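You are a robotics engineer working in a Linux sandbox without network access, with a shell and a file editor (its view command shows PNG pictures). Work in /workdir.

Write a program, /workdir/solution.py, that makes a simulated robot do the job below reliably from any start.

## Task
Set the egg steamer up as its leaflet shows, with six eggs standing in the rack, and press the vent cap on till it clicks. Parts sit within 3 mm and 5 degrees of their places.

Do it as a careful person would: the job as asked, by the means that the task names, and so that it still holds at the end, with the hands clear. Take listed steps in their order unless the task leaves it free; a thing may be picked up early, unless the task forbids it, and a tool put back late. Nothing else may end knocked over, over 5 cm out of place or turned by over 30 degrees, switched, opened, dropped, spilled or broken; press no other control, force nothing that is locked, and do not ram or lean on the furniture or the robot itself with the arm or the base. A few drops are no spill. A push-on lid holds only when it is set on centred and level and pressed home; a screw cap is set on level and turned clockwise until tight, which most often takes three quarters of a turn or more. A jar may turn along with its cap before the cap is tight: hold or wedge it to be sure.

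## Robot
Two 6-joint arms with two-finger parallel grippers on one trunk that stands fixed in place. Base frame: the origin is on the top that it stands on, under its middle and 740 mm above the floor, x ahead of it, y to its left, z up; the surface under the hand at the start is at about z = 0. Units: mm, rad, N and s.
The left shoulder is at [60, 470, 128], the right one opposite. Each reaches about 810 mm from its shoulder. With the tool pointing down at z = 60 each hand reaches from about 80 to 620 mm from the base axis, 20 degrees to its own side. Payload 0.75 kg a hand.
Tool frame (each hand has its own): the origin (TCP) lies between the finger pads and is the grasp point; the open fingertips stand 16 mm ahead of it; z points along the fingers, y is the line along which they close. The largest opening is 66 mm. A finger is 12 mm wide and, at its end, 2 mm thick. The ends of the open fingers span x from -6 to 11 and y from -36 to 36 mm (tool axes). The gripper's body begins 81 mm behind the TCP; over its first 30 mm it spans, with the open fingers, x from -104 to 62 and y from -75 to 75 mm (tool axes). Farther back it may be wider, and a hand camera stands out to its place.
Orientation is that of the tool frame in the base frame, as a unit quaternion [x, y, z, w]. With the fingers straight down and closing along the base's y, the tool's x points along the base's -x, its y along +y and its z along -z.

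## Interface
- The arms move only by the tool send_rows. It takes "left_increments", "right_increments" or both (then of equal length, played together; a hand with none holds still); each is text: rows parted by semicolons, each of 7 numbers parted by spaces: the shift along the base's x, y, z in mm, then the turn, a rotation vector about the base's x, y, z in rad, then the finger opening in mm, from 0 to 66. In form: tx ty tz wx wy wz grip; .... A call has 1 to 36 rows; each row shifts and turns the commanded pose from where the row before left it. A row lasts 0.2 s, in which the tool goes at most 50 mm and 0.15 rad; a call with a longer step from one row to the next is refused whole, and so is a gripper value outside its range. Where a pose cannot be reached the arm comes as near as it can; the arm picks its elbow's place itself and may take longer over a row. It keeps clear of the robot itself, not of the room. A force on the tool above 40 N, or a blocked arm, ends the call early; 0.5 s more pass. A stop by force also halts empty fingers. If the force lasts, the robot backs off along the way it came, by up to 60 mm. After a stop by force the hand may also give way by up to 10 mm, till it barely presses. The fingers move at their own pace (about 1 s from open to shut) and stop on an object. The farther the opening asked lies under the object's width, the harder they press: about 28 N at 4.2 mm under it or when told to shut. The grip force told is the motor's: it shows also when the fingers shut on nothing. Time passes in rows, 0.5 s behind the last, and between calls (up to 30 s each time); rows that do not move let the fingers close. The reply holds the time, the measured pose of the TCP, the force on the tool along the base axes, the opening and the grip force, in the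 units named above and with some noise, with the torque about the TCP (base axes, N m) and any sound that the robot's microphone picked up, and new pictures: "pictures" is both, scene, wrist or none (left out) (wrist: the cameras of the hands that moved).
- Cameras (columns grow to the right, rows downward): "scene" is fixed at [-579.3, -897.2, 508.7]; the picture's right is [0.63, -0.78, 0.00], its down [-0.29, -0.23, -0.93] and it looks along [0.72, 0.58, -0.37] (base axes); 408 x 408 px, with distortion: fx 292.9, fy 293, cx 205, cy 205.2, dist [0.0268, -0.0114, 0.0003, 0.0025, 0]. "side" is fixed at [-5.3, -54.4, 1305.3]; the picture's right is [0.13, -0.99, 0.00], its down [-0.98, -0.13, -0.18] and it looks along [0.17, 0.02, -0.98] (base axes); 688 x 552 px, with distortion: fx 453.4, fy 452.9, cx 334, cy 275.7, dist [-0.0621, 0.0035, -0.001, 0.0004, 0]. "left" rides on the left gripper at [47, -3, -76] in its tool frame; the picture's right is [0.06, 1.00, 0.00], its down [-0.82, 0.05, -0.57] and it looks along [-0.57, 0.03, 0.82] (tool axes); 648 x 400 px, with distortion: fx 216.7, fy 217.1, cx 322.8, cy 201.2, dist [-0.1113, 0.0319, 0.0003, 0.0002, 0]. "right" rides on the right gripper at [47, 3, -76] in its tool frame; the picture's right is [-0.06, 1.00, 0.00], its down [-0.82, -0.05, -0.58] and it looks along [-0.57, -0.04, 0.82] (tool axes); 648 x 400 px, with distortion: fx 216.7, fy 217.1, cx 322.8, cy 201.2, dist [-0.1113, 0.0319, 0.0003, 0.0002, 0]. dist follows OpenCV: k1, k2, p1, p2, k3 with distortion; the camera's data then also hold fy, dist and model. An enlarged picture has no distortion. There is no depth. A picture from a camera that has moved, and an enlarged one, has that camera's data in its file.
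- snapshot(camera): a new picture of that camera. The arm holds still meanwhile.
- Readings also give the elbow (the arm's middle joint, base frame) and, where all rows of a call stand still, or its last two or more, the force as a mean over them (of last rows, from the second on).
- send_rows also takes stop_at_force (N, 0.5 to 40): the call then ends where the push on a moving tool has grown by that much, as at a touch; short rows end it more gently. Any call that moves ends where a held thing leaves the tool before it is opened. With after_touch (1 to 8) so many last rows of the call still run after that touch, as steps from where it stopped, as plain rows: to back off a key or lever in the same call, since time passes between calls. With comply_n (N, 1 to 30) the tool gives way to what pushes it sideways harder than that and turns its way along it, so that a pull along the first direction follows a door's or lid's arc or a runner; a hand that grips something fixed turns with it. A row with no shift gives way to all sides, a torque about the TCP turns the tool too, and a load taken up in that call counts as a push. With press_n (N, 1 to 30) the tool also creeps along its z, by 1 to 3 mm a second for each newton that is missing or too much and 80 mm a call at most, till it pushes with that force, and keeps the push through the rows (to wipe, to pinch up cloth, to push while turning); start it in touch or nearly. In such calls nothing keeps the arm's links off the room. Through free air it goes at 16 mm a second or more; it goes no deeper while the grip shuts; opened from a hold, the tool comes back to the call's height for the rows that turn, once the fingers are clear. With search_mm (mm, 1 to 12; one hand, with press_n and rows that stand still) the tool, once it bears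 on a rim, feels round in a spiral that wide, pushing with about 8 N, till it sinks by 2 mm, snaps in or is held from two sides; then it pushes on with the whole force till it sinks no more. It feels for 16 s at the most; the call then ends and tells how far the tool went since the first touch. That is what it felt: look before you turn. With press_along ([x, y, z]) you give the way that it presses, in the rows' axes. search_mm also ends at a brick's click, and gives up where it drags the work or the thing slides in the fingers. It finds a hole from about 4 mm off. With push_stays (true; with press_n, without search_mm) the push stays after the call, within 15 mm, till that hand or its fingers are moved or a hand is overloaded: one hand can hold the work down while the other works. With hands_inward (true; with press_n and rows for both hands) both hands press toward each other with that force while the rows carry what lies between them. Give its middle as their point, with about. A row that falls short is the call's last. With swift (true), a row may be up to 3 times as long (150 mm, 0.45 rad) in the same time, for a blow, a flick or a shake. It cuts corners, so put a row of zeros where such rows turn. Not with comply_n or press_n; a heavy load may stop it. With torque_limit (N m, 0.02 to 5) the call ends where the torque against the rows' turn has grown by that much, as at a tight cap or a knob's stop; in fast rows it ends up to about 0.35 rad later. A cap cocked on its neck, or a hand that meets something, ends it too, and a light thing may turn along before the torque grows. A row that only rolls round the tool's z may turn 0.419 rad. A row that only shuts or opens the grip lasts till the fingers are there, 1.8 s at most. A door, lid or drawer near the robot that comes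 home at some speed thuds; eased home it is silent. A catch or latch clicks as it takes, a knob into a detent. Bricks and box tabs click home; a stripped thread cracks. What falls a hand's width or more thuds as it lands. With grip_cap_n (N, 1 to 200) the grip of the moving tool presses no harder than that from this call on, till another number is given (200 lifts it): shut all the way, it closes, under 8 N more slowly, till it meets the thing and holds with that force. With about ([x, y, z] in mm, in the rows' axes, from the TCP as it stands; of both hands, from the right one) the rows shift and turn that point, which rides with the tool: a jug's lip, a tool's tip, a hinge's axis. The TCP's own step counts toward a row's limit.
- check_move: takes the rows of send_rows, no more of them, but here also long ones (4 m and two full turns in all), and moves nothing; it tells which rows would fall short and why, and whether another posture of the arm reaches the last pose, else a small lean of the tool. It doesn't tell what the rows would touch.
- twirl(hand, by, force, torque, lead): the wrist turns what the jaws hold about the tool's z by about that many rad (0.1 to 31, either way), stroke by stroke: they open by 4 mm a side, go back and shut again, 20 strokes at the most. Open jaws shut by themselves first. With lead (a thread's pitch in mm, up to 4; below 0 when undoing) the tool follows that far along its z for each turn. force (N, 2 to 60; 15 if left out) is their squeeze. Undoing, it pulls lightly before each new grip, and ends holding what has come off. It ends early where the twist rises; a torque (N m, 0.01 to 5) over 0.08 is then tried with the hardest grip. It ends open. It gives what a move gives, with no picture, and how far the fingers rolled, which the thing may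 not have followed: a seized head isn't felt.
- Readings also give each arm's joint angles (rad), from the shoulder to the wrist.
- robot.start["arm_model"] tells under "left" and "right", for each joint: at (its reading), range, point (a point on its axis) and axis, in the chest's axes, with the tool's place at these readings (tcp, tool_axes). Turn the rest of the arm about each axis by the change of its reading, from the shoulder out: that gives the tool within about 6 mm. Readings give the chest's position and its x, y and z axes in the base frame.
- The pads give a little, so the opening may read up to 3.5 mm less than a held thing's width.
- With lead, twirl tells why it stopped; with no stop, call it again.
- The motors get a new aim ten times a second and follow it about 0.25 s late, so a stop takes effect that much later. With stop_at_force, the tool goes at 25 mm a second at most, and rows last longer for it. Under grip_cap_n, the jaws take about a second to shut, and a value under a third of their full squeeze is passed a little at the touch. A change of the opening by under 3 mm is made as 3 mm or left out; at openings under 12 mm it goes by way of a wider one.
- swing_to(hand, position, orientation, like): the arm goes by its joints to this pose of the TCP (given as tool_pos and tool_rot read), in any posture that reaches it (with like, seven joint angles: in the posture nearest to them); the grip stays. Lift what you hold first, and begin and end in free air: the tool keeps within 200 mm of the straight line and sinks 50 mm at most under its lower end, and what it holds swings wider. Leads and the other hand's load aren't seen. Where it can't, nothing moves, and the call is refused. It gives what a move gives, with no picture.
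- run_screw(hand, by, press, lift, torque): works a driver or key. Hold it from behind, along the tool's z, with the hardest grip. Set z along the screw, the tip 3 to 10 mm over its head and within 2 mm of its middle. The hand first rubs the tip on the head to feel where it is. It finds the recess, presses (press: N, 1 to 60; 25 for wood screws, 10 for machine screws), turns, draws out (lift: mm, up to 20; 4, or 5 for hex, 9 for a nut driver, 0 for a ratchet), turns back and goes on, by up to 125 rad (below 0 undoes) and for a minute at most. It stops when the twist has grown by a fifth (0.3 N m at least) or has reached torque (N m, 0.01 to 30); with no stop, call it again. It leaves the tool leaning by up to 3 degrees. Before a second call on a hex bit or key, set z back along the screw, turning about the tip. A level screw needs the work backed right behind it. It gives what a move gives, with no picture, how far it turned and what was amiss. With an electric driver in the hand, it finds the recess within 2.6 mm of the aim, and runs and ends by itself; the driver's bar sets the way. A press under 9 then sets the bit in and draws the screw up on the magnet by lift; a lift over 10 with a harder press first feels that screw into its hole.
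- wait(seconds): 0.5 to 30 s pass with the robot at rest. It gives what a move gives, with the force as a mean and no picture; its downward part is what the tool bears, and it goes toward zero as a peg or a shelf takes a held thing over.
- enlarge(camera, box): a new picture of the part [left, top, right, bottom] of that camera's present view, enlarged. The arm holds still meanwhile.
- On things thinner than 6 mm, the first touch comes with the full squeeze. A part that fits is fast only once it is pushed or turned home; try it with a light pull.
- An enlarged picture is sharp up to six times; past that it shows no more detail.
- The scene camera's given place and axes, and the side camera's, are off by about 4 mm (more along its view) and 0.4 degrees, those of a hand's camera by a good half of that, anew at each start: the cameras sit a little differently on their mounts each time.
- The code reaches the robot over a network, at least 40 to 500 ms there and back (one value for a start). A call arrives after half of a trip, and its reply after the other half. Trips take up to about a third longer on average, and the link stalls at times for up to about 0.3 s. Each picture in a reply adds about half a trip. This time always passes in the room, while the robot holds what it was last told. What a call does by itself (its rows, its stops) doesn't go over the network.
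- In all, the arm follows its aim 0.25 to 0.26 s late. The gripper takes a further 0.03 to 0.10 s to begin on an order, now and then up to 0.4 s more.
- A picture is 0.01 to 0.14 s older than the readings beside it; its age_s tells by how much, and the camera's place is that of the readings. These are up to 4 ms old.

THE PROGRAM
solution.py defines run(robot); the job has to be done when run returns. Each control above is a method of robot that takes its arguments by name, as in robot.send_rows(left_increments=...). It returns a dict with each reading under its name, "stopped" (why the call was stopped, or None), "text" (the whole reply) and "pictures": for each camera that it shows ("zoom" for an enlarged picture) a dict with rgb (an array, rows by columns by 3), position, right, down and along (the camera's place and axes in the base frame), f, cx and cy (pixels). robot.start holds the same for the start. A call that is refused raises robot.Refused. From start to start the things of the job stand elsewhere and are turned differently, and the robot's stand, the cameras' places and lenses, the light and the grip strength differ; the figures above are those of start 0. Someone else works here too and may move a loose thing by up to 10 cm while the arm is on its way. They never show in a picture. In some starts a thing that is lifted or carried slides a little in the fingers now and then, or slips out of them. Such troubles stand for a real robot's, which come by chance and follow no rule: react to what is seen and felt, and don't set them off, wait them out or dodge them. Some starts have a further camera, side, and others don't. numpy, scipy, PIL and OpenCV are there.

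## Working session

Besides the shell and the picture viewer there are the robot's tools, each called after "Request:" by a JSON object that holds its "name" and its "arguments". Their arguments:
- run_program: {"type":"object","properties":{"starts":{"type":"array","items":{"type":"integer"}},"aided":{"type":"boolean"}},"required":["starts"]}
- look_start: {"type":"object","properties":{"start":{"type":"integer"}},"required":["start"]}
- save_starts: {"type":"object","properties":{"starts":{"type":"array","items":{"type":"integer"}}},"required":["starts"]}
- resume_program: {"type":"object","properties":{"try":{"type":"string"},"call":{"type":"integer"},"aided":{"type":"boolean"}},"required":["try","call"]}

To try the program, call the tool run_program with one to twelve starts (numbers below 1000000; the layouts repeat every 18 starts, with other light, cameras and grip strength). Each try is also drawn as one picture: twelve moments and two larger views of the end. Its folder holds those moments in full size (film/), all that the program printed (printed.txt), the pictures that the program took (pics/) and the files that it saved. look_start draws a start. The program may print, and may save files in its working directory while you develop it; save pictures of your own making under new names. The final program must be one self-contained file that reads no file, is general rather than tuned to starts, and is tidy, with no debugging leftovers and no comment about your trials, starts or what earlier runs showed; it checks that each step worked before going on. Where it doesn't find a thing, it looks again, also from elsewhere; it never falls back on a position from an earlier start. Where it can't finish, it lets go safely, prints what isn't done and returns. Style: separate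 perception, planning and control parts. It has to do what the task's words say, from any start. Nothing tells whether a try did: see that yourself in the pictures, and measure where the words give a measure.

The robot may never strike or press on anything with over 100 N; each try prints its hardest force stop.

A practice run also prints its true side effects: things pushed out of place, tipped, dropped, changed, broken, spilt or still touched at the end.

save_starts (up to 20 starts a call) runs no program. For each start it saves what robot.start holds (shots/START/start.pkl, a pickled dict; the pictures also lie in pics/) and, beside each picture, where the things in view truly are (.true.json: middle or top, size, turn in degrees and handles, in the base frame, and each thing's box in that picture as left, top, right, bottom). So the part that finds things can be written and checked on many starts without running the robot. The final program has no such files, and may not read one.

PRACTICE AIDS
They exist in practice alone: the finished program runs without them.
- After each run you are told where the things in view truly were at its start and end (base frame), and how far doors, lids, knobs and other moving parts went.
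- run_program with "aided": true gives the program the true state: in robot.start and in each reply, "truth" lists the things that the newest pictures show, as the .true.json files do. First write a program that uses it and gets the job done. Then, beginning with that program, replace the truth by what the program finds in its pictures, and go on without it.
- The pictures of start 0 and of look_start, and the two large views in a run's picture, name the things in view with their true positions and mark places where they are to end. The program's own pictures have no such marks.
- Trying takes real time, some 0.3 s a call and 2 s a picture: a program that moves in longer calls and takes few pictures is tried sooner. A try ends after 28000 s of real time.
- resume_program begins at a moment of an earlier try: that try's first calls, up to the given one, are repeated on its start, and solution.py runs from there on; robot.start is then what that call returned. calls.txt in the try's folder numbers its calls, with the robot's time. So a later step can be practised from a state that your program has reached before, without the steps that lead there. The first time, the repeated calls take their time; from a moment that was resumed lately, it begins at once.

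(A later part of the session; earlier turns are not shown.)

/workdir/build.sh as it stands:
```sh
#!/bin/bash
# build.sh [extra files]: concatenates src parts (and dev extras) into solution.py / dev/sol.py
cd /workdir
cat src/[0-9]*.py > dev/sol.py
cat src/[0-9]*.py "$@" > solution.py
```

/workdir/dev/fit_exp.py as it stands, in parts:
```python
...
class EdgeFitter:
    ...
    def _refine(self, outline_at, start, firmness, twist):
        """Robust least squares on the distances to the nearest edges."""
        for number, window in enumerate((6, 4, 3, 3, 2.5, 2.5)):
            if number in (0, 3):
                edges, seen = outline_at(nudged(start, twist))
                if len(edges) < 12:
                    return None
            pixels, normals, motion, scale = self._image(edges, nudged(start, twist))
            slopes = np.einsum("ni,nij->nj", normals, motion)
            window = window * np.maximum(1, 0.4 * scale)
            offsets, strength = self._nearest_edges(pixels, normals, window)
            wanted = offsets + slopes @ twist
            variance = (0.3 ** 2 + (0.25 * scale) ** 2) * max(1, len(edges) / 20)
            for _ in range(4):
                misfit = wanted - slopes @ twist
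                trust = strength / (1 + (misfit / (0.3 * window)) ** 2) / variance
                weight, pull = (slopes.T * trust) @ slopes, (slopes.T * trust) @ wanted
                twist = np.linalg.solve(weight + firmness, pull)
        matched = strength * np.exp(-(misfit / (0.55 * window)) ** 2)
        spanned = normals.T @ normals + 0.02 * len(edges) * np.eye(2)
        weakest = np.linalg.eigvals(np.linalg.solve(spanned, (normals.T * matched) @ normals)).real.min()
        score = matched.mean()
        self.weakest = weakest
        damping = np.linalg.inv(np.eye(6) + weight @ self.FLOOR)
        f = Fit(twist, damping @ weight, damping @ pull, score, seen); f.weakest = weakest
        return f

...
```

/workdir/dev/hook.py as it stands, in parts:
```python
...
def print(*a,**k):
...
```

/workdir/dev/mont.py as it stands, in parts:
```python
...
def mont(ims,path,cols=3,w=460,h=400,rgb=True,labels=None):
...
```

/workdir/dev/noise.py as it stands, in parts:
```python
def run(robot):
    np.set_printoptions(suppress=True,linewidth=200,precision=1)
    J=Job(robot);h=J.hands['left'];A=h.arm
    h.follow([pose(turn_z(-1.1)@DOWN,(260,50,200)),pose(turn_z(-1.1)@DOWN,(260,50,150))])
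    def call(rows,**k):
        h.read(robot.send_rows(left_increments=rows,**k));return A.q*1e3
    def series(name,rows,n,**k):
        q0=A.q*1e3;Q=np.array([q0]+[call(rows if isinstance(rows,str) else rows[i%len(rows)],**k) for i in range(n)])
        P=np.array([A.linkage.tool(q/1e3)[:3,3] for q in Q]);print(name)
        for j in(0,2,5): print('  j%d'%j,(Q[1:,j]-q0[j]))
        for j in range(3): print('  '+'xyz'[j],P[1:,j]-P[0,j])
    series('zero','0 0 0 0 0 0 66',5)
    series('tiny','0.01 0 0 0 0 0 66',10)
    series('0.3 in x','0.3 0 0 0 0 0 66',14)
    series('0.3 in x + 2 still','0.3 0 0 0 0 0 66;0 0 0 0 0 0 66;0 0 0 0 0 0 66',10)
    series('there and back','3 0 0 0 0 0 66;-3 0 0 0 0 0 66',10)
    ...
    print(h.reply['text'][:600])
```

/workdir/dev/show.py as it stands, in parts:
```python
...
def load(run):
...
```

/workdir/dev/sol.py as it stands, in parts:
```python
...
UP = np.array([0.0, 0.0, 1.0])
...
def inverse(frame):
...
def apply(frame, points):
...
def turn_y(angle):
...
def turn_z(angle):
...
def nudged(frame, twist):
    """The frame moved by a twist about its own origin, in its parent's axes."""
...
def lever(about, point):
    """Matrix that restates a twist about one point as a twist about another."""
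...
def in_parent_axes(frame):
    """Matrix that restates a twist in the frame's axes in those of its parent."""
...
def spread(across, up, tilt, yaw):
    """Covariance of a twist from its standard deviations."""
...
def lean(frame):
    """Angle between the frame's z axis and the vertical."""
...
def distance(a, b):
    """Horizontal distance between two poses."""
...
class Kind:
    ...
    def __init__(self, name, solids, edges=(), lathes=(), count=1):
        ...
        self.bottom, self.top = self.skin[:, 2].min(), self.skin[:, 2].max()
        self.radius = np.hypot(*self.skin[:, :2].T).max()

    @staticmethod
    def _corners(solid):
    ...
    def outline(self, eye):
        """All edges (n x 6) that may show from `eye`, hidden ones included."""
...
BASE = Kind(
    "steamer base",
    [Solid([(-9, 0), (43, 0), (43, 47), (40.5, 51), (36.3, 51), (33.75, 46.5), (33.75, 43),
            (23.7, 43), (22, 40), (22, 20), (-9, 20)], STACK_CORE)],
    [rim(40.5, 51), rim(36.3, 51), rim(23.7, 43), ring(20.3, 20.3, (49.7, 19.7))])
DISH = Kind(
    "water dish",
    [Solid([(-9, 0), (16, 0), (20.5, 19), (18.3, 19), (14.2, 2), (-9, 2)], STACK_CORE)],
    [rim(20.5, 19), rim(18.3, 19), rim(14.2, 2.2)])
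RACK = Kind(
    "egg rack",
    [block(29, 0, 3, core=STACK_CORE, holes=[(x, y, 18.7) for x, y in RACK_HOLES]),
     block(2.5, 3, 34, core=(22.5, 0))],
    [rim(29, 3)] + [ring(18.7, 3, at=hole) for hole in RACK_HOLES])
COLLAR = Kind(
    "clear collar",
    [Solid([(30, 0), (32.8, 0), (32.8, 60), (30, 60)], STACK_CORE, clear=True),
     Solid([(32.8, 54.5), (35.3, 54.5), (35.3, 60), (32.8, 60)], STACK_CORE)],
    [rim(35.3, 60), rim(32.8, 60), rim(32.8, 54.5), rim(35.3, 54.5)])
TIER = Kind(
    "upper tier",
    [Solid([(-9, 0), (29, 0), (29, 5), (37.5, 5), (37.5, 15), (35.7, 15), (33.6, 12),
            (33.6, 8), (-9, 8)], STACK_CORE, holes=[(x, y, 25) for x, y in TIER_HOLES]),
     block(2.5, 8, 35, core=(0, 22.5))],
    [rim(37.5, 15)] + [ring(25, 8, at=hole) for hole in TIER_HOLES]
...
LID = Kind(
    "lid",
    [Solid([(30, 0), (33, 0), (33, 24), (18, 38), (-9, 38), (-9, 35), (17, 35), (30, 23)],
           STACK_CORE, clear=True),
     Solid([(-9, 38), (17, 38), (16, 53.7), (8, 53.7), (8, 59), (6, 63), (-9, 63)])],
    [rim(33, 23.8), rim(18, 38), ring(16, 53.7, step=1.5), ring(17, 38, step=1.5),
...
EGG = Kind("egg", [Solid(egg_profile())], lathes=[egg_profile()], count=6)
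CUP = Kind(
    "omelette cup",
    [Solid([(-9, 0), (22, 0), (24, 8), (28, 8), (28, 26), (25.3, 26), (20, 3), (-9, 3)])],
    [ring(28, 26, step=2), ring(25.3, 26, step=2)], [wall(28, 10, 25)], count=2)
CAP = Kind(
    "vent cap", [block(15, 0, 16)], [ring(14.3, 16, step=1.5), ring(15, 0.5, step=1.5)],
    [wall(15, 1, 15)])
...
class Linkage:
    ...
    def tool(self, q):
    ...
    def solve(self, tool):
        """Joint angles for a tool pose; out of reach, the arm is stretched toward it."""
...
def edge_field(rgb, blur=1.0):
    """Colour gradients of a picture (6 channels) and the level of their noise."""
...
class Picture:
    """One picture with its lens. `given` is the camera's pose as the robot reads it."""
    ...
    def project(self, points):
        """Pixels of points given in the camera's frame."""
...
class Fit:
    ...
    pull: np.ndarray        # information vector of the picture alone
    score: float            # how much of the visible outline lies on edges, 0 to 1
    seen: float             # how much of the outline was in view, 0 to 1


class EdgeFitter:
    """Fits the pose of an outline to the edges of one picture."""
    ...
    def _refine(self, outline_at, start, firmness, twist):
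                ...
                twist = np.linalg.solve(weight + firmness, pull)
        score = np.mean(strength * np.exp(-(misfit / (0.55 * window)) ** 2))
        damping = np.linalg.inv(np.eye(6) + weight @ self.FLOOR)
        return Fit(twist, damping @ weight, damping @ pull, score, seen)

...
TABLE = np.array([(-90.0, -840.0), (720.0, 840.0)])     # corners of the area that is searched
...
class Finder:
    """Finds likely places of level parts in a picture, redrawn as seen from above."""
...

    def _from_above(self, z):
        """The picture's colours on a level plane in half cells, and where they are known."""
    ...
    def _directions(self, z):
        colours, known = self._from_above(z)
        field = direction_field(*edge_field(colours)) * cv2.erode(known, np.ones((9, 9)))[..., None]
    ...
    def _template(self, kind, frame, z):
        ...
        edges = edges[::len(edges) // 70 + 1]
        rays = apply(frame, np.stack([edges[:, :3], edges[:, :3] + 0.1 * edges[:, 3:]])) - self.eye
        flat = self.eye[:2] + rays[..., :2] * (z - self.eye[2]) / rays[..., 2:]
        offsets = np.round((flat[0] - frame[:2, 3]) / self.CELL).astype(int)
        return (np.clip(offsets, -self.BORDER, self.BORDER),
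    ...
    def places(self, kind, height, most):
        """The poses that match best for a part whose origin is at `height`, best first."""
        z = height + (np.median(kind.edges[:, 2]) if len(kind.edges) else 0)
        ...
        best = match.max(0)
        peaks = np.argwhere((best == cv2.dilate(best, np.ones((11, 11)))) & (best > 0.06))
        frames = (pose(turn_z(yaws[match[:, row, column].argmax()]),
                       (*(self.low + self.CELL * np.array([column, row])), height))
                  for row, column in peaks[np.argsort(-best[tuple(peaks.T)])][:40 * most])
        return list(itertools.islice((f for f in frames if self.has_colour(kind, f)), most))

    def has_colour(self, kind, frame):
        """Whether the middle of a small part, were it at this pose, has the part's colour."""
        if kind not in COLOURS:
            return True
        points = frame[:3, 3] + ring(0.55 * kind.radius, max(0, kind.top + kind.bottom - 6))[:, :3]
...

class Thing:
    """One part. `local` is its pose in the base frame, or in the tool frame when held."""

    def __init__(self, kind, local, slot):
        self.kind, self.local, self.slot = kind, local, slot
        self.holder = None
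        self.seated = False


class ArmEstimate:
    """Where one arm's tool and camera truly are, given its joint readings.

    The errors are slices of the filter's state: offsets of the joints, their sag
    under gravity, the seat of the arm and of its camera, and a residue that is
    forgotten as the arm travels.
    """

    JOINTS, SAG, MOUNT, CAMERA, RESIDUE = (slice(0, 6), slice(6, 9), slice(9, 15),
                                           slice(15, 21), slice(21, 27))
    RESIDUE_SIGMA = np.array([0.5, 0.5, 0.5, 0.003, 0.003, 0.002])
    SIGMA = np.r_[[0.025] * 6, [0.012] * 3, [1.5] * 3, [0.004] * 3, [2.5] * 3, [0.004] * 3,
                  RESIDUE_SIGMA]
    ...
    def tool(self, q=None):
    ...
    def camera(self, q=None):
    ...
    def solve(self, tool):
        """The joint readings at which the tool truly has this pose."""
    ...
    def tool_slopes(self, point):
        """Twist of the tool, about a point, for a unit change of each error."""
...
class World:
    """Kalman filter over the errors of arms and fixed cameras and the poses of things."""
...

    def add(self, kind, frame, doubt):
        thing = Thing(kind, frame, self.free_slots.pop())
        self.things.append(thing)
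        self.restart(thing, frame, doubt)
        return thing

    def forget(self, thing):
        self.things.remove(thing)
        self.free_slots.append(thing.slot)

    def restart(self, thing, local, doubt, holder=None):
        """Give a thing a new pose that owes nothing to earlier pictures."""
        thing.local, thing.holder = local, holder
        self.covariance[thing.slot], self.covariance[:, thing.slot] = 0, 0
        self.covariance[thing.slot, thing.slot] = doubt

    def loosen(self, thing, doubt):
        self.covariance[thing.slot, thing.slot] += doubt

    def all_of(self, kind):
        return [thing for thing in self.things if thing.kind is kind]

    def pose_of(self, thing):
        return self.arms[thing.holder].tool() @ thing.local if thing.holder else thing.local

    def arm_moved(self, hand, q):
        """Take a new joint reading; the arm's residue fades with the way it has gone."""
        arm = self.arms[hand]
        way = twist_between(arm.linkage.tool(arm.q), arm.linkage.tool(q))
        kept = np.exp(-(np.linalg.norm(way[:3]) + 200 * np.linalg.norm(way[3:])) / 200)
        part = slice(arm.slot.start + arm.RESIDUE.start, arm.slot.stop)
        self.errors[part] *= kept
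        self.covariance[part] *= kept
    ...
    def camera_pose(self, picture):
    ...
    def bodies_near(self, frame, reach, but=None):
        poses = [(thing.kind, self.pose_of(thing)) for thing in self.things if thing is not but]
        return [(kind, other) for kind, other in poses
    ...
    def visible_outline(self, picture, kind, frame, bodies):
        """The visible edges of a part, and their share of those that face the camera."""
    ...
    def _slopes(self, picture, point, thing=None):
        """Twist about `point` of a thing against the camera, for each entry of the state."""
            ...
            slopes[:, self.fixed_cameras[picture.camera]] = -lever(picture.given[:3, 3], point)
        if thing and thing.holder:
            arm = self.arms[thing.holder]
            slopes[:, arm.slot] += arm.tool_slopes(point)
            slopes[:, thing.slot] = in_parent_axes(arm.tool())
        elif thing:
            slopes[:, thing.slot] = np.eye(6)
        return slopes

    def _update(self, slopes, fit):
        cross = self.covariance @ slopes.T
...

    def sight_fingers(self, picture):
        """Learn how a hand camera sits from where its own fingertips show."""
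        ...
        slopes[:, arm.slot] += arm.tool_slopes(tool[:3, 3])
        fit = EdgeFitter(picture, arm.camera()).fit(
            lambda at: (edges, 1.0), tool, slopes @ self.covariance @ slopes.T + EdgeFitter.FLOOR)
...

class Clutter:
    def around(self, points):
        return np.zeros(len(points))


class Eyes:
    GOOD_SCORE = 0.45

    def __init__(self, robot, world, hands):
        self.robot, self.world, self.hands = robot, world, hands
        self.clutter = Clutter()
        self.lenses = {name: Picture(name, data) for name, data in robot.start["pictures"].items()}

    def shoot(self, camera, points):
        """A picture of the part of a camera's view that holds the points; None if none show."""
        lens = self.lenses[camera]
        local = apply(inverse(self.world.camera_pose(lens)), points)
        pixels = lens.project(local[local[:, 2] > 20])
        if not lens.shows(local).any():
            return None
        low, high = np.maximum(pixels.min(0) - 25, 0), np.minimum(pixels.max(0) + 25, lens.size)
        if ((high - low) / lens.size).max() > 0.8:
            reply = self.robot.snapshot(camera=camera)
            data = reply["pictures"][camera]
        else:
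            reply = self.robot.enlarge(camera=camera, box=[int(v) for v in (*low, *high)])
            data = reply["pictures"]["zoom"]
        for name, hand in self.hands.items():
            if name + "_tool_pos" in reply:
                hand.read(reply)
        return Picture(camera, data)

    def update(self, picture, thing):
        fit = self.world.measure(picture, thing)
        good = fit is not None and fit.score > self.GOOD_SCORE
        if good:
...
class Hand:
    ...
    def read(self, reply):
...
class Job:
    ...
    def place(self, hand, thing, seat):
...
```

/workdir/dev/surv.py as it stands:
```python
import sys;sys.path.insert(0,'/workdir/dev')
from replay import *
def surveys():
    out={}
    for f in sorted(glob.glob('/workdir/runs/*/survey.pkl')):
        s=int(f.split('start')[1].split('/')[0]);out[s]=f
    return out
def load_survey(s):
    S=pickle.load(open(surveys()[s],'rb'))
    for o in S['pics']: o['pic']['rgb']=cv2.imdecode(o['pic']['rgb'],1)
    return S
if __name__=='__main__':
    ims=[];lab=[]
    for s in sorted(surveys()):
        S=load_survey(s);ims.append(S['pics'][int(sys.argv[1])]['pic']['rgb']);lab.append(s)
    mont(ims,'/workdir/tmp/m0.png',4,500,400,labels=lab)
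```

```bash
cd /workdir && python3 - <<'EOF'
import pickle,glob
for s in list(range(20))+[28,37,46,101,202,303,404,505,1006,2007]:
    st=pickle.load(open(f'shots/{s}/start.pkl','rb'));print(s,st['left_tool_pos'],st['right_tool_pos'],end=' | ' if s%2==0 else '\n')
EOF
head -4 runs/014_start3/calls.txt; head -12 runs/014_start3/printed.txt
```

```text
0 [395.6, 470.6, 203.4] [395.2, -470.4, 203.2] | 1 [335.1, 108.7, 223.4] [319.5, -149.8, 247.9]
2 [395.3, 470.5, 203.4] [271.7, -385.2, 327.1] | 3 [319.0, 151.5, 251.1] [340.3, -94.9, 223.1]
4 [313.1, 163.2, 225.6] [395.4, -470.8, 220.0] | 5 [332.4, 115.1, 223.7] [365.5, -200.9, 224.9]
6 [313.1, 162.4, 224.0] [339.9, -94.9, 223.0] | 7 [344.4, 75.8, 224.2] [299.6, -185.9, 265.3]
8 [317.5, 154.6, 264.3] [314.0, -160.8, 225.3] | 9 [362.5, 290.6, 225.9] [286.3, -31.0, 224.0]
10 [323.0, 143.6, 253.9] [396.1, -469.8, 248.6] | 11 [316.0, 156.3, 224.4] [330.8, -121.7, 223.7]
12 [330.2, 123.2, 224.7] [324.1, -140.6, 270.7] | 13 [351.3, 32.2, 224.8] [395.4, -469.4, 221.7]
14 [310.9, 168.6, 285.7] [396.7, -470.7, 280.0] | 15 [395.4, 469.6, 203.3] [305.5, -285.4, 334.5]
16 [278.4, 75.4, 270.2] [264.1, -116.3, 224.4] | 17 [363.9, 203.6, 225.8] [320.2, -149.7, 263.6]
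18 [395.2, 470.7, 203.4] [395.2, -470.1, 203.3] | 19 [325.6, 136.1, 271.5] [304.4, -179.5, 284.6]
28 [313.8, 161.8, 225.5] [395.3, -470.2, 220.1] | 37 [329.6, 123.8, 224.1] [359.4, -212.2, 224.6]
46 [304.8, 179.0, 253.9] [396.0, -470.1, 248.5] | 101 [332.6, 116.3, 253.4] [326.7, -132.7, 223.6]
202 [322.1, 144.4, 225.3] [395.8, -470.9, 219.8] | 303 [288.1, 10.7, 223.8] [355.2, -385.5, 320.2]
404 [333.0, 113.9, 224.6] [329.0, -126.5, 224.6] | 505 [338.8, 94.5, 223.3] [324.5, -139.8, 255.5]
1006 [325.1, 136.8, 264.0] [366.1, -200.3, 224.6] | 2007 [339.5, 242.9, 225.9] [344.4, -75.1, 224.4]
1 3.2 s send_rows
2 4.3 s send_rows
3 5.4 s send_rows
4 6.4 s send_rows
zero
  j0 [2.9 3.  2.8 2.3 2.1]
  j2 [-1.4  0.2 -2.  -0.9 -2.1]
  j5 [-1.6 -1.4 -1.7 -2.2 -2.4]
  x [1.2 1.2 1.2 1.2 1.1]
  y [0.6 0.5 0.3 0.3 0.3]
  z [0.3 0.7 1.1 1.4 1.9]
tiny
  j0 [0.6 0.4 0.3 0.5 1.  1.  0.5 0.9 0.9 0.9]
  j2 [-0.1 -1.7 -3.1 -0.4 -1.7 -2.3 -0.9 -1.5 -2.1 -2.4]
  j5 [ 0.7  0.5  0.4  0.7 -0.7 -0.7 -3.9 -3.5 -3.5 -3.5]
  x [ 0.  -0.  -0.  -0.   0.2  0.2  0.2  0.4  0.4  0.4]
```

View /workdir/runs/014_start3/film/01_7s.png

```text
The path /workdir/runs/014_start3/film/01_7s.png does not exist. Please provide a valid path.
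```

```bash
cd /workdir && sed -i "s/    h.follow(\[pose(turn_z(-1.1)/    J.park(J.hands['right']);h.follow([pose(turn_z(-1.1)/; /h.reply\['text'\]/d; s/for j in(0,2,5): print/for j in(2,5): print/" dev/noise.py && ./build.sh dev/noise.py
```

```text
(no output)
```

Request:
{"name": "run_program", "arguments": {"starts": [3]}}

```text
start 3: the program ran to its end; ended at 80 s after 65 calls; force stops 0; side effects: none; picture: runs/015_start3/film.png
truly, at the start (base frame, mm): steamer base middle [283.0, 0.0, 26.0], turned -90.0 degrees; water dish middle [260.0, 190.0, 10.0], turned 178.0 degrees; egg rack middle [446.0, 257.0, 17.0], turned -91.0 degrees; clear collar middle [248.0, -240.0, 30.0], turned 74.0 degrees; upper tier middle [434.0, -246.0, 18.0], turned -89.0 degrees; omelette cup middle [107.0, -337.0, 13.0], turned 95.0 degrees; omelette cup middle [313.0, -444.0, 13.0], turned 70.0 degrees; steamer lid middle [455.0, 0.0, 32.0], turned -90.0 degrees; white egg middle [295.0, 464.0, 36.0], turned 2.0 degrees; white egg middle [354.0, 466.0, 36.0], turned 2.0 degrees; white egg middle [529.0, 426.0, 28.0], turned -26.0 degrees; white egg middle [279.0, 294.0, 28.0], turned 87.0 degrees; white egg middle [105.0, 274.0, 28.0], turned -37.0 degrees; white egg middle [201.0, 298.0, 28.0], turned -159.0 degrees; vent cap middle [300.0, -523.0, 8.0], turned -33.0 degrees; steamer leaflet middle [639.0, 0.0, 133.0], turned -90.0 degrees
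truly, at the end (base frame, mm): steamer base middle [283.0, 0.0, 26.0], turned -90.0 degrees; water dish middle [260.0, 190.0, 10.0], turned 178.0 degrees; egg rack middle [446.0, 257.0, 17.0], turned -91.0 degrees; clear collar middle [248.0, -240.0, 30.0], turned 74.0 degrees; upper tier middle [434.0, -246.0, 18.0], turned -89.0 degrees; omelette cup middle [107.0, -337.0, 13.0], turned 95.0 degrees; omelette cup middle [313.0, -444.0, 13.0], turned 70.0 degrees; steamer lid middle [455.0, 0.0, 32.0], turned -90.0 degrees; white egg middle [295.0, 464.0, 36.0], turned 2.0 degrees; white egg middle [354.0, 466.0, 36.0], turned 2.0 degrees; white egg middle [529.0, 426.0, 28.0], turned -26.0 degrees; white egg middle [279.0, 294.0, 28.0], turned 87.0 degrees; white egg middle [105.0, 274.0, 28.0], turned -37.0 degrees; white egg middle [201.0, 298.0, 28.0], turned -159.0 degrees; vent cap middle [300.0, -523.0, 8.0], turned -33.0 degrees; steamer leaflet middle [639.0, 0.0, 133.0], turned -90.0 degrees
zero
  j2 [ 1.   1.3 -0.   1.5  2.3]
  j5 [-0.2 -0.3  0.3  0.2  0.5]
  x [-0.1 -0.1 -0.1 -0.2 -0.1]
  y [-0.  -0.1 -0.1 -0.   0.1]
  z [-0.3 -0.6 -0.8 -1.1 -1.3]
tiny
  j2 [ 1.7 -0.4  1.2  2.   2.7  3.2  2.4  2.9  3.4  3.7]
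  j5 [-1.7 -2.  -1.6 -1.8 -1.7 -1.6 -1.2 -1.3 -1.3 -1.3]
  x [-0.1 -0.1  0.  -0.1 -0.1 -0.1 -0.2 -0.3 -0.3 -0.3]
  y [0.  0.1 0.3 0.3 0.4 0.4 0.5 0.5 0.5 0.5]
  z [-0.3 -0.5 -0.8 -1.  -1.1 -1.3 -1.4 -1.5 -1.7 -1.8]
0.3 in x
  j2 [  0.3   0.5  -1.   -8.9  -9.4  -9.4  -6.3  -6.   -6.   -6.5  -7.5  -8.6 -11.7 -13. ]
  j5 [ 0.  -0.2 -0.9 -0.9 -1.  -1.  -0.9 -0.9 -0.9 -1.  -1.  -0.9  1.5  1.5]
  x [ 0.  -0.1 -0.2  0.3  0.3  0.3  0.2  0.2  0.2  0.2  0.3  0.4  0.4  0.5]
  y [ 0.   0.  -0.2 -1.2 -1.3 -1.3 -1.4 -1.4 -1.4 -1.5 -1.6 -1.7 -1.7 -1.9]
  z [-0.1 -0.1 -1.  -0.4 -0.4 -0.4 -0.5 -0.6 -0.6 -0.6 -0.5 -0.4 -0.4 -0.4]
0.3 in x + 2 still
  j2 [ 2.1  1.4  1.1  0.3 -0.6 -1.7 -2.2 -3.4 -3.9 -3.7]
  j5 [0.5 4.  4.2 4.2 6.  6.  6.1 5.5 6.8 7.8]
  x [0.1 0.9 1.  1.1 1.9 2.  2.1 2.2 2.8 2.9]
  y [-0.1  0.2  0.2  0.1  0.3  0.2  0.1  0.2  0.4  0.3]
  z [0.1 0.2 0.2 0.2 0.2 0.3 0.2 0.3 0.3 0.4]
there and back
  j2 [ -6.9  -9.1  -9.6  -9.4 -10.1 -10.4 -10.4 -10.1  -9.9  -9.9]
  j5 [3.4 2.7 2.6 2.6 2.7 3.4 3.4 3.4 3.4 3.4]
  x [1.9 2.2 2.2 2.2 2.3 2.6 2.6 2.6 2.6 2.6]
  y [-0.2 -0.5 -0.6 -0.6 -0.7 -0.6 -0.6 -0.6 -0.6 -0.6]
  z [ 0.4 -0.1 -0.1 -0.2 -0.2 -0.2 -0.2 -0.3 -0.4 -0.4]
fingers
  j2 [-0.3  1.   1.8  2.1]
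  j5 [-0.1  0.  -0.2 -0.2]
  x [-0.   0.  -0.1 -0.1]
  y [-0.1 -0.   0.  -0. ]
  z [-0.1 -0.4 -0.6 -0.7]
0.3 in x, stop_at_force
  j2 [ 0.  -0.5 -0.5 -1.  -1.3 -1.3 -2.7 -3.2 -0.1 -2.7]
  j5 [ 0.  -0.1 -0.1 -0.2 -0.  -0.   0.6  3.8  4.6  5.2]
  x [0.  0.  0.  0.  0.1 0.1 0.1 0.3 0.5 0.9]
  y [ 0.  -0.1 -0.1 -0.2 -0.2 -0.2 -0.1 -0.1  0.  -0.2]
  z [0.  0.  0.  0.  0.  0.  0.  0.  0.  0.2]
```

```bash
cd /workdir && head -20 runs/015_start3/printed.txt
```

```text
zero
  j2 [ 1.   1.3 -0.   1.5  2.3]
  j5 [-0.2 -0.3  0.3  0.2  0.5]
  x [-0.1 -0.1 -0.1 -0.2 -0.1]
  y [-0.  -0.1 -0.1 -0.   0.1]
  z [-0.3 -0.6 -0.8 -1.1 -1.3]
tiny
  j2 [ 1.7 -0.4  1.2  2.   2.7  3.2  2.4  2.9  3.4  3.7]
  j5 [-1.7 -2.  -1.6 -1.8 -1.7 -1.6 -1.2 -1.3 -1.3 -1.3]
  x [-0.1 -0.1  0.  -0.1 -0.1 -0.1 -0.2 -0.3 -0.3 -0.3]
  y [0.  0.1 0.3 0.3 0.4 0.4 0.5 0.5 0.5 0.5]
  z [-0.3 -0.5 -0.8 -1.  -1.1 -1.3 -1.4 -1.5 -1.7 -1.8]
0.3 in x
  j2 [  0.3   0.5  -1.   -8.9  -9.4  -9.4  -6.3  -6.   -6.   -6.5  -7.5  -8.6 -11.7 -13. ]
  j5 [ 0.  -0.2 -0.9 -0.9 -1.  -1.  -0.9 -0.9 -0.9 -1.  -1.  -0.9  1.5  1.5]
  x [ 0.  -0.1 -0.2  0.3  0.3  0.3  0.2  0.2  0.2  0.2  0.3  0.4  0.4  0.5]
  y [ 0.   0.  -0.2 -1.2 -1.3 -1.3 -1.4 -1.4 -1.4 -1.5 -1.6 -1.7 -1.7 -1.9]
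  z [-0.1 -0.1 -1.  -0.4 -0.4 -0.4 -0.5 -0.6 -0.6 -0.6 -0.5 -0.4 -0.4 -0.4]
0.3 in x + 2 still
  j2 [ 2.1  1.4  1.1  0.3 -0.6 -1.7 -2.2 -3.4 -3.9 -3.7]
```

```bash
cd /workdir && cp -r src src_v1 && python3 - <<'EOF'
s=open('src/20_fitting.py').read()
s=s.replace('''    score: float            # how much of the visible outline lies on edges, 0 to 1
''','''    score: float            # how much of the visible outline lies on edges, 0 to 1
    weakest: float          # the same for those edges whose direction fares worst
''')
s=s.replace('''        score = np.mean(strength * np.exp(-(misfit / (0.55 * window)) ** 2))
''','''        matched = strength * np.exp(-(misfit / (0.55 * window)) ** 2)
        by_direction = np.linalg.solve(normals.T @ normals + 0.02 * len(edges) * np.eye(2),
                                       (normals.T * matched) @ normals)
''').replace('''damping @ pull, score, seen)''','''damping @ pull, matched.mean(),
                   np.linalg.eigvals(by_direction).real.min(), seen)''')
open('src/20_fitting.py','w').write(s)

s=open('src/25_world.py').read()
old=s[s.index("class Thing:"):s.index("class ArmEstimate:")]
s=s.replace(old,'''class Thing:
    """One part. `local` is its pose in the tool frame of its `holder` (an arm), in the
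    frame of the `support` (a thing) on which it is seated, or else in the base frame."""

    def __init__(self, kind, slot):
        self.kind, self.slot = kind, slot
        self.local = self.holder = self.support = None

    def parent_pose(self):
        if self.holder:
            return self.holder.tool()
        return self.support.pose() if self.support else pose()

    def pose(self):
        return self.parent_pose() @ self.local

    def points(self):
        return apply(self.pose(), self.kind.skin)


''')
old=s[s.index("    def add(self, kind"):s.index("    def arm_moved(")]
s=s.replace(old,'''    def add(self, kind, frame, doubt):
        thing = Thing(kind, self.free_slots.pop())
        self.things.append(thing)
        self.restart(thing, frame, doubt)
        return thing

    def forget(self, thing):
        self.things.remove(thing)
        self.free_slots.append(thing.slot)

    def restart(self, thing, local, doubt, holder=None, support=None):
        """Give a thing a new pose that owes nothing to earlier pictures."""
        thing.local, thing.holder, thing.support = local, holder, support
        self.covariance[thing.slot], self.covariance[:, thing.slot] = 0, 0
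        self.covariance[thing.slot, thing.slot] = doubt

    def loosen(self, thing, doubt):
        self.covariance[thing.slot, thing.slot] += doubt

    def all_of(self, kind):
        return [thing for thing in self.things if thing.kind is kind]

    def loose(self, kind):
        return [thing for thing in self.all_of(kind) if not thing.support]

    def seated(self, kind):
        return [thing for thing in self.all_of(kind) if thing.support]

    def held(self):
        return next((thing for thing in self.things if thing.holder), None)

''')
s=s.replace("poses = [(thing.kind, self.pose_of(thing)) for","poses = [(thing.kind, thing.pose()) for")
s=s.replace('''        if thing and thing.holder:
            arm = self.arms[thing.holder]
            slopes[:, arm.slot] += arm.tool_slopes(point)
            slopes[:, thing.slot] = in_parent_axes(arm.tool())
        elif thing:
            slopes[:, thing.slot] = np.eye(6)
        return slopes
''','''        while thing:
            slopes[:, thing.slot] = (lever(thing.pose()[:3, 3], point)
                                     @ in_parent_axes(thing.parent_pose()))
            if thing.holder:
                slopes[:, thing.holder.slot] += thing.holder.tool_slopes(point)
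            thing = thing.support
        return slopes
''')
old=s[s.index("    def _update("):s.index("    def sight_fingers(")]
s=s.replace(old,'''    def _update(self, slopes, weight, pull):
        cross = self.covariance @ slopes.T
        gain = cross @ np.linalg.inv(np.eye(6) + weight @ slopes @ cross)
        self.errors += gain @ pull
        self.covariance -= gain @ weight @ cross.T
        self.covariance = (self.covariance + self.covariance.T) / 2
        for thing in self.things:
            thing.local = nudged(thing.local, self.errors[thing.slot])
            self.errors[thing.slot] = 0

    def _fit(self, picture, outline_at, frame, slopes, doubt=0):
        prior = slopes @ self.covariance @ slopes.T + doubt + EdgeFitter.FLOOR
        return EdgeFitter(picture, self.camera_pose(picture)).fit(outline_at, frame, prior)

    def try_out(self, picture, kind, frame, doubt, thing=None):
        """Fit a part that is guessed to be at a pose, without taking the result in."""
        bodies = self.bodies_near(frame, kind.radius + 70, thing)
        return self._fit(picture, lambda at: self.visible_outline(picture, kind, at, bodies),
                         frame, self._slopes(picture, frame[:3, 3], thing), doubt)

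    def measure(self, picture, thing, doubt=np.zeros((6, 6))):
        """Fit a known thing, allowing for a further doubt about its local pose."""
        axes = in_parent_axes(thing.parent_pose())
        return self.try_out(picture, thing.kind, thing.pose(), axes @ doubt @ axes.T, thing)

    def accept(self, picture, thing, fit):
        self._update(self._slopes(picture, thing.pose()[:3, 3], thing), fit.weight, fit.pull)

    def sight_landmarks(self, picture, things):
        """Learn where a camera is from several things at once, taken as one rigid outline."""
        edges = [np.zeros((0, 6))]
        for thing in things:
            frame = thing.pose()
            local, _ = self.visible_outline(picture, thing.kind, frame, [])
            edges.append(np.c_[apply(frame, local[:, :3]), local[:, 3:] @ frame[:3, :3].T])
        edges = np.vstack(edges)
        if len(edges) < 100:
            return
        middle = pose(origin=edges[:, :3].mean(0))
        edges[:, :3] -= middle[:3, 3]
        nearest = min(things, key=lambda thing: distance(thing.pose(), middle))
        slopes = self._slopes(picture, middle[:3, 3], nearest)
        fit = self._fit(picture, lambda at: (edges, 1.0), middle, slopes)
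        if fit.score > 0.4:
            damping = np.linalg.inv(np.eye(6) + fit.weight @ spread(1.5, 1.5, 0.006, 0.006))
            self._update(slopes, damping @ fit.weight, damping @ fit.pull)

''')
old=s[s.index("        fit = EdgeFitter(picture, arm.camera()).fit("):]
s=s.replace(old,'''        fit = self._fit(picture, lambda at: (edges, 1.0), tool, slopes)
        if fit.score > 0.55:
            self._update(slopes, fit.weight, fit.pull)


''')
open('src/25_world.py','w').write(s)

s=open('src/10_models.py').read()
s=s.replace('''        self.radius = np.hypot(*self.skin[:, :2].T).max()
''','''        self.radius = np.hypot(*self.skin[:, :2].T).max()
        self.half_size = self.skin[:, :2].max(0)
''')
open('src/10_models.py','w').write(s)

s=open('src/22_finding.py').read()
s=s.replace('''        """The poses that match best for a part whose origin is at `height`, best first."""''','''        """The best (match, pose) pairs for a part whose origin is at `height`."""''')
old=s[s.index("        peaks = np.argwhere"):s.index("    def has_colour")]
s=s.replace(old,'''        peaks = np.argwhere((best == cv2.dilate(best, np.ones((11, 11)))) & (best > 0.06))
        found = []
        for row, column in peaks[np.argsort(-best[tuple(peaks.T)])][:40 * most]:
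            frame = pose(turn_z(yaws[match[:, row, column].argmax()]),
                         (*(self.low + self.CELL * np.array([column, row])), height))
            if len(found) < most and self.has_colour(kind, frame):
                found.append((best[row, column], frame))
        return found

''')
s=s.replace("def _from_above","def from_above").replace("self._from_above","self.from_above")
s=s.rstrip()+'''


class Clutter:
    """A map of how much the table shows beside the known parts: 0 is bare, 1 crowded."""

    CELL = Finder.CELL / 2

    def __init__(self):
        shape = np.ceil((TABLE[1] - TABLE[0]) / self.CELL).astype(int)[::-1] + 20
        self.total, self.views = np.zeros(shape), np.zeros(shape)

    def add(self, finder, things):
        z = 15.0
        colours, known = finder.from_above(z)
        gradients, noise = edge_field(colours)
        busy = np.float32(np.linalg.norm(gradients, axis=2) > 2.5 * noise)
        busy *= cv2.erode(known, np.ones((9, 9)))
        for thing in things:
            cells = (finder.cast(thing.points(), z) - finder.low) / self.CELL
            hull = cv2.convexHull(np.int32(cells))
            cv2.fillPoly(busy, [hull], 0)
            cv2.polylines(busy, [hull], True, 0, 10)
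        column, row = np.round((finder.low - TABLE[0]) / self.CELL).astype(int)
        part = np.s_[row:row + len(busy), column:column + busy.shape[1]]
        self.total[part] += np.minimum(3 * cv2.GaussianBlur(busy, (0, 0), 5), 1) * known
        self.views[part] += known

    def around(self, points):
        """Clutter under each point; what has never been seen counts as half crowded."""
        columns, rows = ((np.clip(points[:, :2], *TABLE) - TABLE[0]) / self.CELL).astype(int).T
        return (self.total[rows, columns] + 0.005) / (self.views[rows, columns] + 0.01)


'''
s=s.replace('''        rays = apply(frame, np.stack([edges[:, :3], edges[:, :3] + 0.1 * edges[:, 3:]])) - self.eye
        flat = self.eye[:2] + rays[..., :2] * (z - self.eye[2]) / rays[..., 2:]
''','''        flat = self.cast(apply(frame, [edges[:, :3], edges[:, :3] + 0.1 * edges[:, 3:]]), z)
''').replace('''    def from_above(''','''    def cast(self, points, z):
        """Where the lines of sight through points meet a level plane."""
        rays = points - self.eye
        return self.eye[:2] + rays[..., :2] * (z - self.eye[2]) / np.minimum(rays[..., 2:], -1)

    def from_above(''')
open('src/22_finding.py','w').write(s)
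EOF
cat > src/30_eyes.py <<'EOF'
# =============================================================================
# Perception: looking for parts and at them
# =============================================================================

class Eyes:
    """Takes pictures and keeps the estimate of the world up to date with them."""

    GOOD_SCORE = 0.45
    STANDING = spread(3, 0.5, 0.002, 0.04)      # doubt about a part that has just been found
    STANDING_EGG = spread(3, 4, 0.01, 0.01)     # an egg may stand in a holder
    LYING_EGG = spread(3, 1.5, 0.2, 0.2)

    def __init__(self, robot, world):
        self.robot, self.world = robot, world
        self.clutter = Clutter()
        self.lenses = {name: Picture(name, data) for name, data in robot.start["pictures"].items()}

    # ---- taking pictures

    def snapshot(self, camera):
        return Picture(camera, self.robot.snapshot(camera=camera)["pictures"][camera])

    def shoot(self, camera, points):
        """A picture of that part of a camera's view which holds the points."""
        lens = self.lenses[camera]
        local = apply(inverse(self.world.camera_pose(lens)), points)
        pixels = lens.project(local[local[:, 2] > 20])
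        if len(pixels):
            low, high = np.clip([pixels.min(0) - 25, pixels.max(0) + 25], 0, lens.size)
            if (high - low).min() > 30 and ((high - low) / lens.size).max() < 0.8:
                reply = self.robot.enlarge(camera=camera, box=[int(v) for v in (*low, *high)])
                return Picture(camera, reply["pictures"]["zoom"])
        return self.snapshot(camera)

    def overview(self):
        """Overlapping enlargements that cover the table, if there is a camera over it."""
        if "side" not in self.lenses:
            return []
        return [self.shoot("side", np.array([(x, y + dy, 0) for x in (30, 620) for dy in (-240, 240)]))
                for y in (-520, -170, 170, 520)]

    # ---- following known parts

    def update(self, picture, thing, doubt=None):
        """Measure a thing; it is let move by `doubt` if that fits clearly better.

        Returns the fit, or None if the thing does not show where it should.
        """
        fit = self.world.measure(picture, thing)
        if doubt is not None and fit and fit.score < 0.88:
            wider = self.world.measure(picture, thing, doubt)
            if wider and wider.score > max(self.GOOD_SCORE, fit.score + 0.05):
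                self.world.loosen(thing, doubt)
                fit = wider
        if not fit or fit.score < self.GOOD_SCORE:
            return None
        self.world.accept(picture, thing, fit)
        return fit

    def look(self, hand, things):
        """A picture of things from a hand's camera."""
        return self.shoot(hand, np.vstack([thing.points() for thing in things]))

    def share_in_view(self, picture, thing):
        frame = thing.pose()
        bodies = self.world.bodies_near(frame, thing.kind.radius + 70, thing)
        return self.world.visible_outline(picture, thing.kind, frame, bodies)[1]

    def take_bearings(self, picture):
        """Place a hand's camera, however wrongly it is read, by the large parts."""
        large = [thing for thing in self.world.things if not thing.kind.round and not thing.holder]
        self.world.sight_fingers(picture)
        self.world.sight_landmarks(picture, large)
        for thing in large:
            if self.share_in_view(picture, thing) > 0.5:
                self.update(picture, thing)

    # ---- finding parts

    def discover(self, pictures, least_score, heights=(0.0,)):
        """Add the missing parts that show in the pictures, standing at one of the heights."""
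        for kind in (TIER, BASE, RACK, LID, COLLAR, DISH, CUP, EGG, CAP):
            missing = kind.count - len(self.world.all_of(kind))
            if not missing:
                continue
            bar = least_score + 0.1 * kind.round
            found = self.sightings(pictures, kind, heights, missing + 3)
            for score, picture, frame, doubt in found:
                if score > bar and missing and self._is_free(kind, frame):
                    thing = self.world.add(kind, frame, doubt)
                    self.update(picture, thing)
                    missing -= 1
        for picture in pictures:
            self.clutter.add(Finder(picture, self.world.camera_pose(picture)), self.world.things)

    def sightings(self, pictures, kind, heights, most, free_only=True):
        """(score, picture, pose, doubt) for the likeliest places of a kind, best first."""
        places = []
        for picture, height in itertools.product(pictures, heights):
            finder = Finder(picture, self.world.camera_pose(picture))
            if finder.eye[2] > height + 120:
                places += [(match, picture, frame) for match, frame
                           in finder.places(kind, height - kind.bottom, most + kind.count)]
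        found, tried = [], []
        for _, picture, frame in sorted(places, key=lambda place: -place[0]):
            if len(tried) == most or (free_only and not self._is_free(kind, frame)):
                continue
            if all(distance(frame, other) > 15 for other in tried):
                tried.append(frame)
                found += self._best_stance(picture, kind, frame)
        return sorted(found, key=lambda sighting: -sighting[0])

    def _best_stance(self, picture, kind, frame):
        """A list of the one sighting that fits best at a place, or an empty one."""
        stances = [(frame, self.STANDING_EGG if kind is EGG else self.STANDING, 0)]
        if kind is EGG:
            stances += [(pose(turn_z(yaw) @ turn_y(1.4), frame[:3, 3] - 4 * UP), self.LYING_EGG, 0.04)
                        for yaw in np.arange(6) * np.pi / 3]
        found = []
        for start, doubt, handicap in stances:
            fit = self.world.try_out(picture, kind, start, doubt)
            if fit and fit.seen > 0.45:
                strain = fit.twist @ np.linalg.solve(doubt + spread(12, 6, 0.03, 0.05), fit.twist)
                score = (fit.score + fit.weakest) / 2 - handicap - 0.01 * strain
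                level = np.r_[fit.twist[:2], 0, fit.twist[3:] * (handicap > 0, handicap > 0, 1)]
                found.append((score, picture, nudged(start, level), doubt))
                if score > 0.8 and not handicap:
                    break
        return sorted(found, key=lambda sighting: -sighting[0])[:1]

    def _is_free(self, kind, frame):
        """Whether a part could stand at a pose without being where another one is."""
        for other in self.world.things:
            middle = apply(inverse(other.pose()), frame[:3, 3])
            on_top = frame[2, 3] + kind.bottom > 20 and not other.kind.round
            outside = np.linalg.norm(np.maximum(np.abs(middle[:2]) - other.kind.half_size, 0))
            if outside < 0.3 * kind.half_size[1] and not on_top and not other.holder:
                return False
        return True


EOF
cat > dev/replay.py <<'EOF'
import sys;sys.path.insert(0,'/workdir/dev');sys.path.insert(0,'/workdir')
import sol,pickle,glob,time,json
from sol import *
from mont import mont
from tools_truth import truth
np.set_printoptions(suppress=True,linewidth=200,precision=2)
KIND={'steamer base':BASE,'water dish':DISH,'egg rack':RACK,'clear collar':COLLAR,'upper tier':TIER,'steamer lid':LID,'white egg':EGG,'omelette cup':CUP,'vent cap':CAP}
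def T_of(o):
    k=KIND[o['name']];T=pose(turn_z(np.radians(o['yaw'])),[*o['centre'][:2],o['foot_top_z'][0]-k.bottom])
    if k is BASE: T=T@pose(origin=(0,2,0))
    return T
EOF
./build.sh; cat > tmp/d2.py <<'EOF'
import sys;sys.path.insert(0,'/workdir/dev')
from surv import *
from multiprocessing import Pool
MODE=sys.argv[1]
def one(s):
    S=load_survey(s);W=World(S['start']);t0=time.process_time()
    class R: start=S['start']
    E=Eyes(R,W);log=[];sg=E.sightings
    def sg2(p,k,*a,**kw):
        r=sg(p,k,*a,**kw);log.extend((k,x[0],x[2]) for x in r);return r
    E.sightings=sg2
    tr=[(KIND[o['name']],T_of(o)) for o in S['truth'] if o['name'] in KIND]
    if MODE=='side': E.discover([Picture('side',P['pic']) for P in S['pics'][1:5]],.55)
    else:
        for P in S['pics'][5:]:
            W.arm_moved(P['cam'],P['q']);p=Picture(P['cam'],P['pic']);E.take_bearings(p);E.discover([p],.55)
    t='s%d %.0fs '%(s,time.process_time()-t0);ds=[]
    for th in W.things:
        d,T=min([(distance(T,th.local),T) for k,T in tr if k is th.kind],key=lambda a:a[0]);ds.append(d)
        if d>15: t+='FALSE %s %s; '%(th.kind.name,th.local[:3,3].round())
        elif lean(th.local)>.2: t+='lying %s %s; '%(th.local[:3,3].round(),th.local[:3,2])
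    for k,T in tr:
        if not any(distance(T,th.local)<15 for th in W.all_of(k)): t+='miss %s %s %s; '%(k.name,T[:2,3],['%.2f'%sc for kk,sc,F in log if kk is k and distance(F,T)<25])
    good=[(sc-.1*k.round,k.name) for k,sc,F in log if any(kk is k and distance(F,T)<25 for kk,T in tr)];bad=[(sc-.1*k.round,k.name) for k,sc,F in log if not any(kk is k and distance(F,T)<25 for kk,T in tr)]
    C=E.clutter;im=np.uint8(255*((C.total+.005)/(C.views+.01))).T[::-1,::-1]
    return t+' maxerr %.0f'%max(ds+[0])+' worst true %.2f %s'%min(good)+' best false %.2f %s'%max(bad+[(0,'')]),np.ascontiguousarray(im)
if __name__=='__main__':
    R=Pool(2).map(one,[int(a) for a in sys.argv[2:]] or sorted(surveys()));print('\n'.join(r[0] for r in R));mont([r[1] for r in R],'/workdir/tmp/m0.png',3,600,300)
EOF
OMP_NUM_THREADS=1 python3 tmp/d2.py side
```

```text
s0 36s miss vent cap [ 113. -638.] [];  maxerr 6 worst true 0.60 omelette cup best false 0.64 egg rack
s1 38s  maxerr 12 worst true 0.64 steamer base best false 0.49 egg rack
s2 42s miss omelette cup [ 138. -646.] [];  maxerr 7 worst true 0.60 egg best false 0.46 egg rack
s4 31s  maxerr 7 worst true 0.61 egg best false 0.46 egg rack
s5 42s  maxerr 7 worst true 0.62 water dish best false 0.50 egg rack
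s6 48s  maxerr 13 worst true 0.58 egg best false 0.48 vent cap
s7 39s  maxerr 10 worst true 0.58 omelette cup best false 0.51 egg rack
s8 47s  maxerr 7 worst true 0.56 lid best false 0.49 egg rack
s9 45s  maxerr 4 worst true 0.60 steamer base best false 0.59 egg rack
s10 49s lying [ 97. 329.  22.] [ 0.05  0.96 -0.28]; miss egg [349. 441.] ['0.60'];  maxerr 6 worst true 0.50 egg best false 0.55 water dish
s11 53s lying [273. 451.  22.] [-0.6  -0.62  0.51]; miss omelette cup [ 206. -501.] []; miss egg [329. 446.] ['0.56']; miss egg [509. 428.] ['0.63'];  maxerr 8 worst true 0.46 egg best false 0.51 water dish
s13 44s  maxerr 5 worst true 0.59 steamer base best false 0.53 egg rack
```

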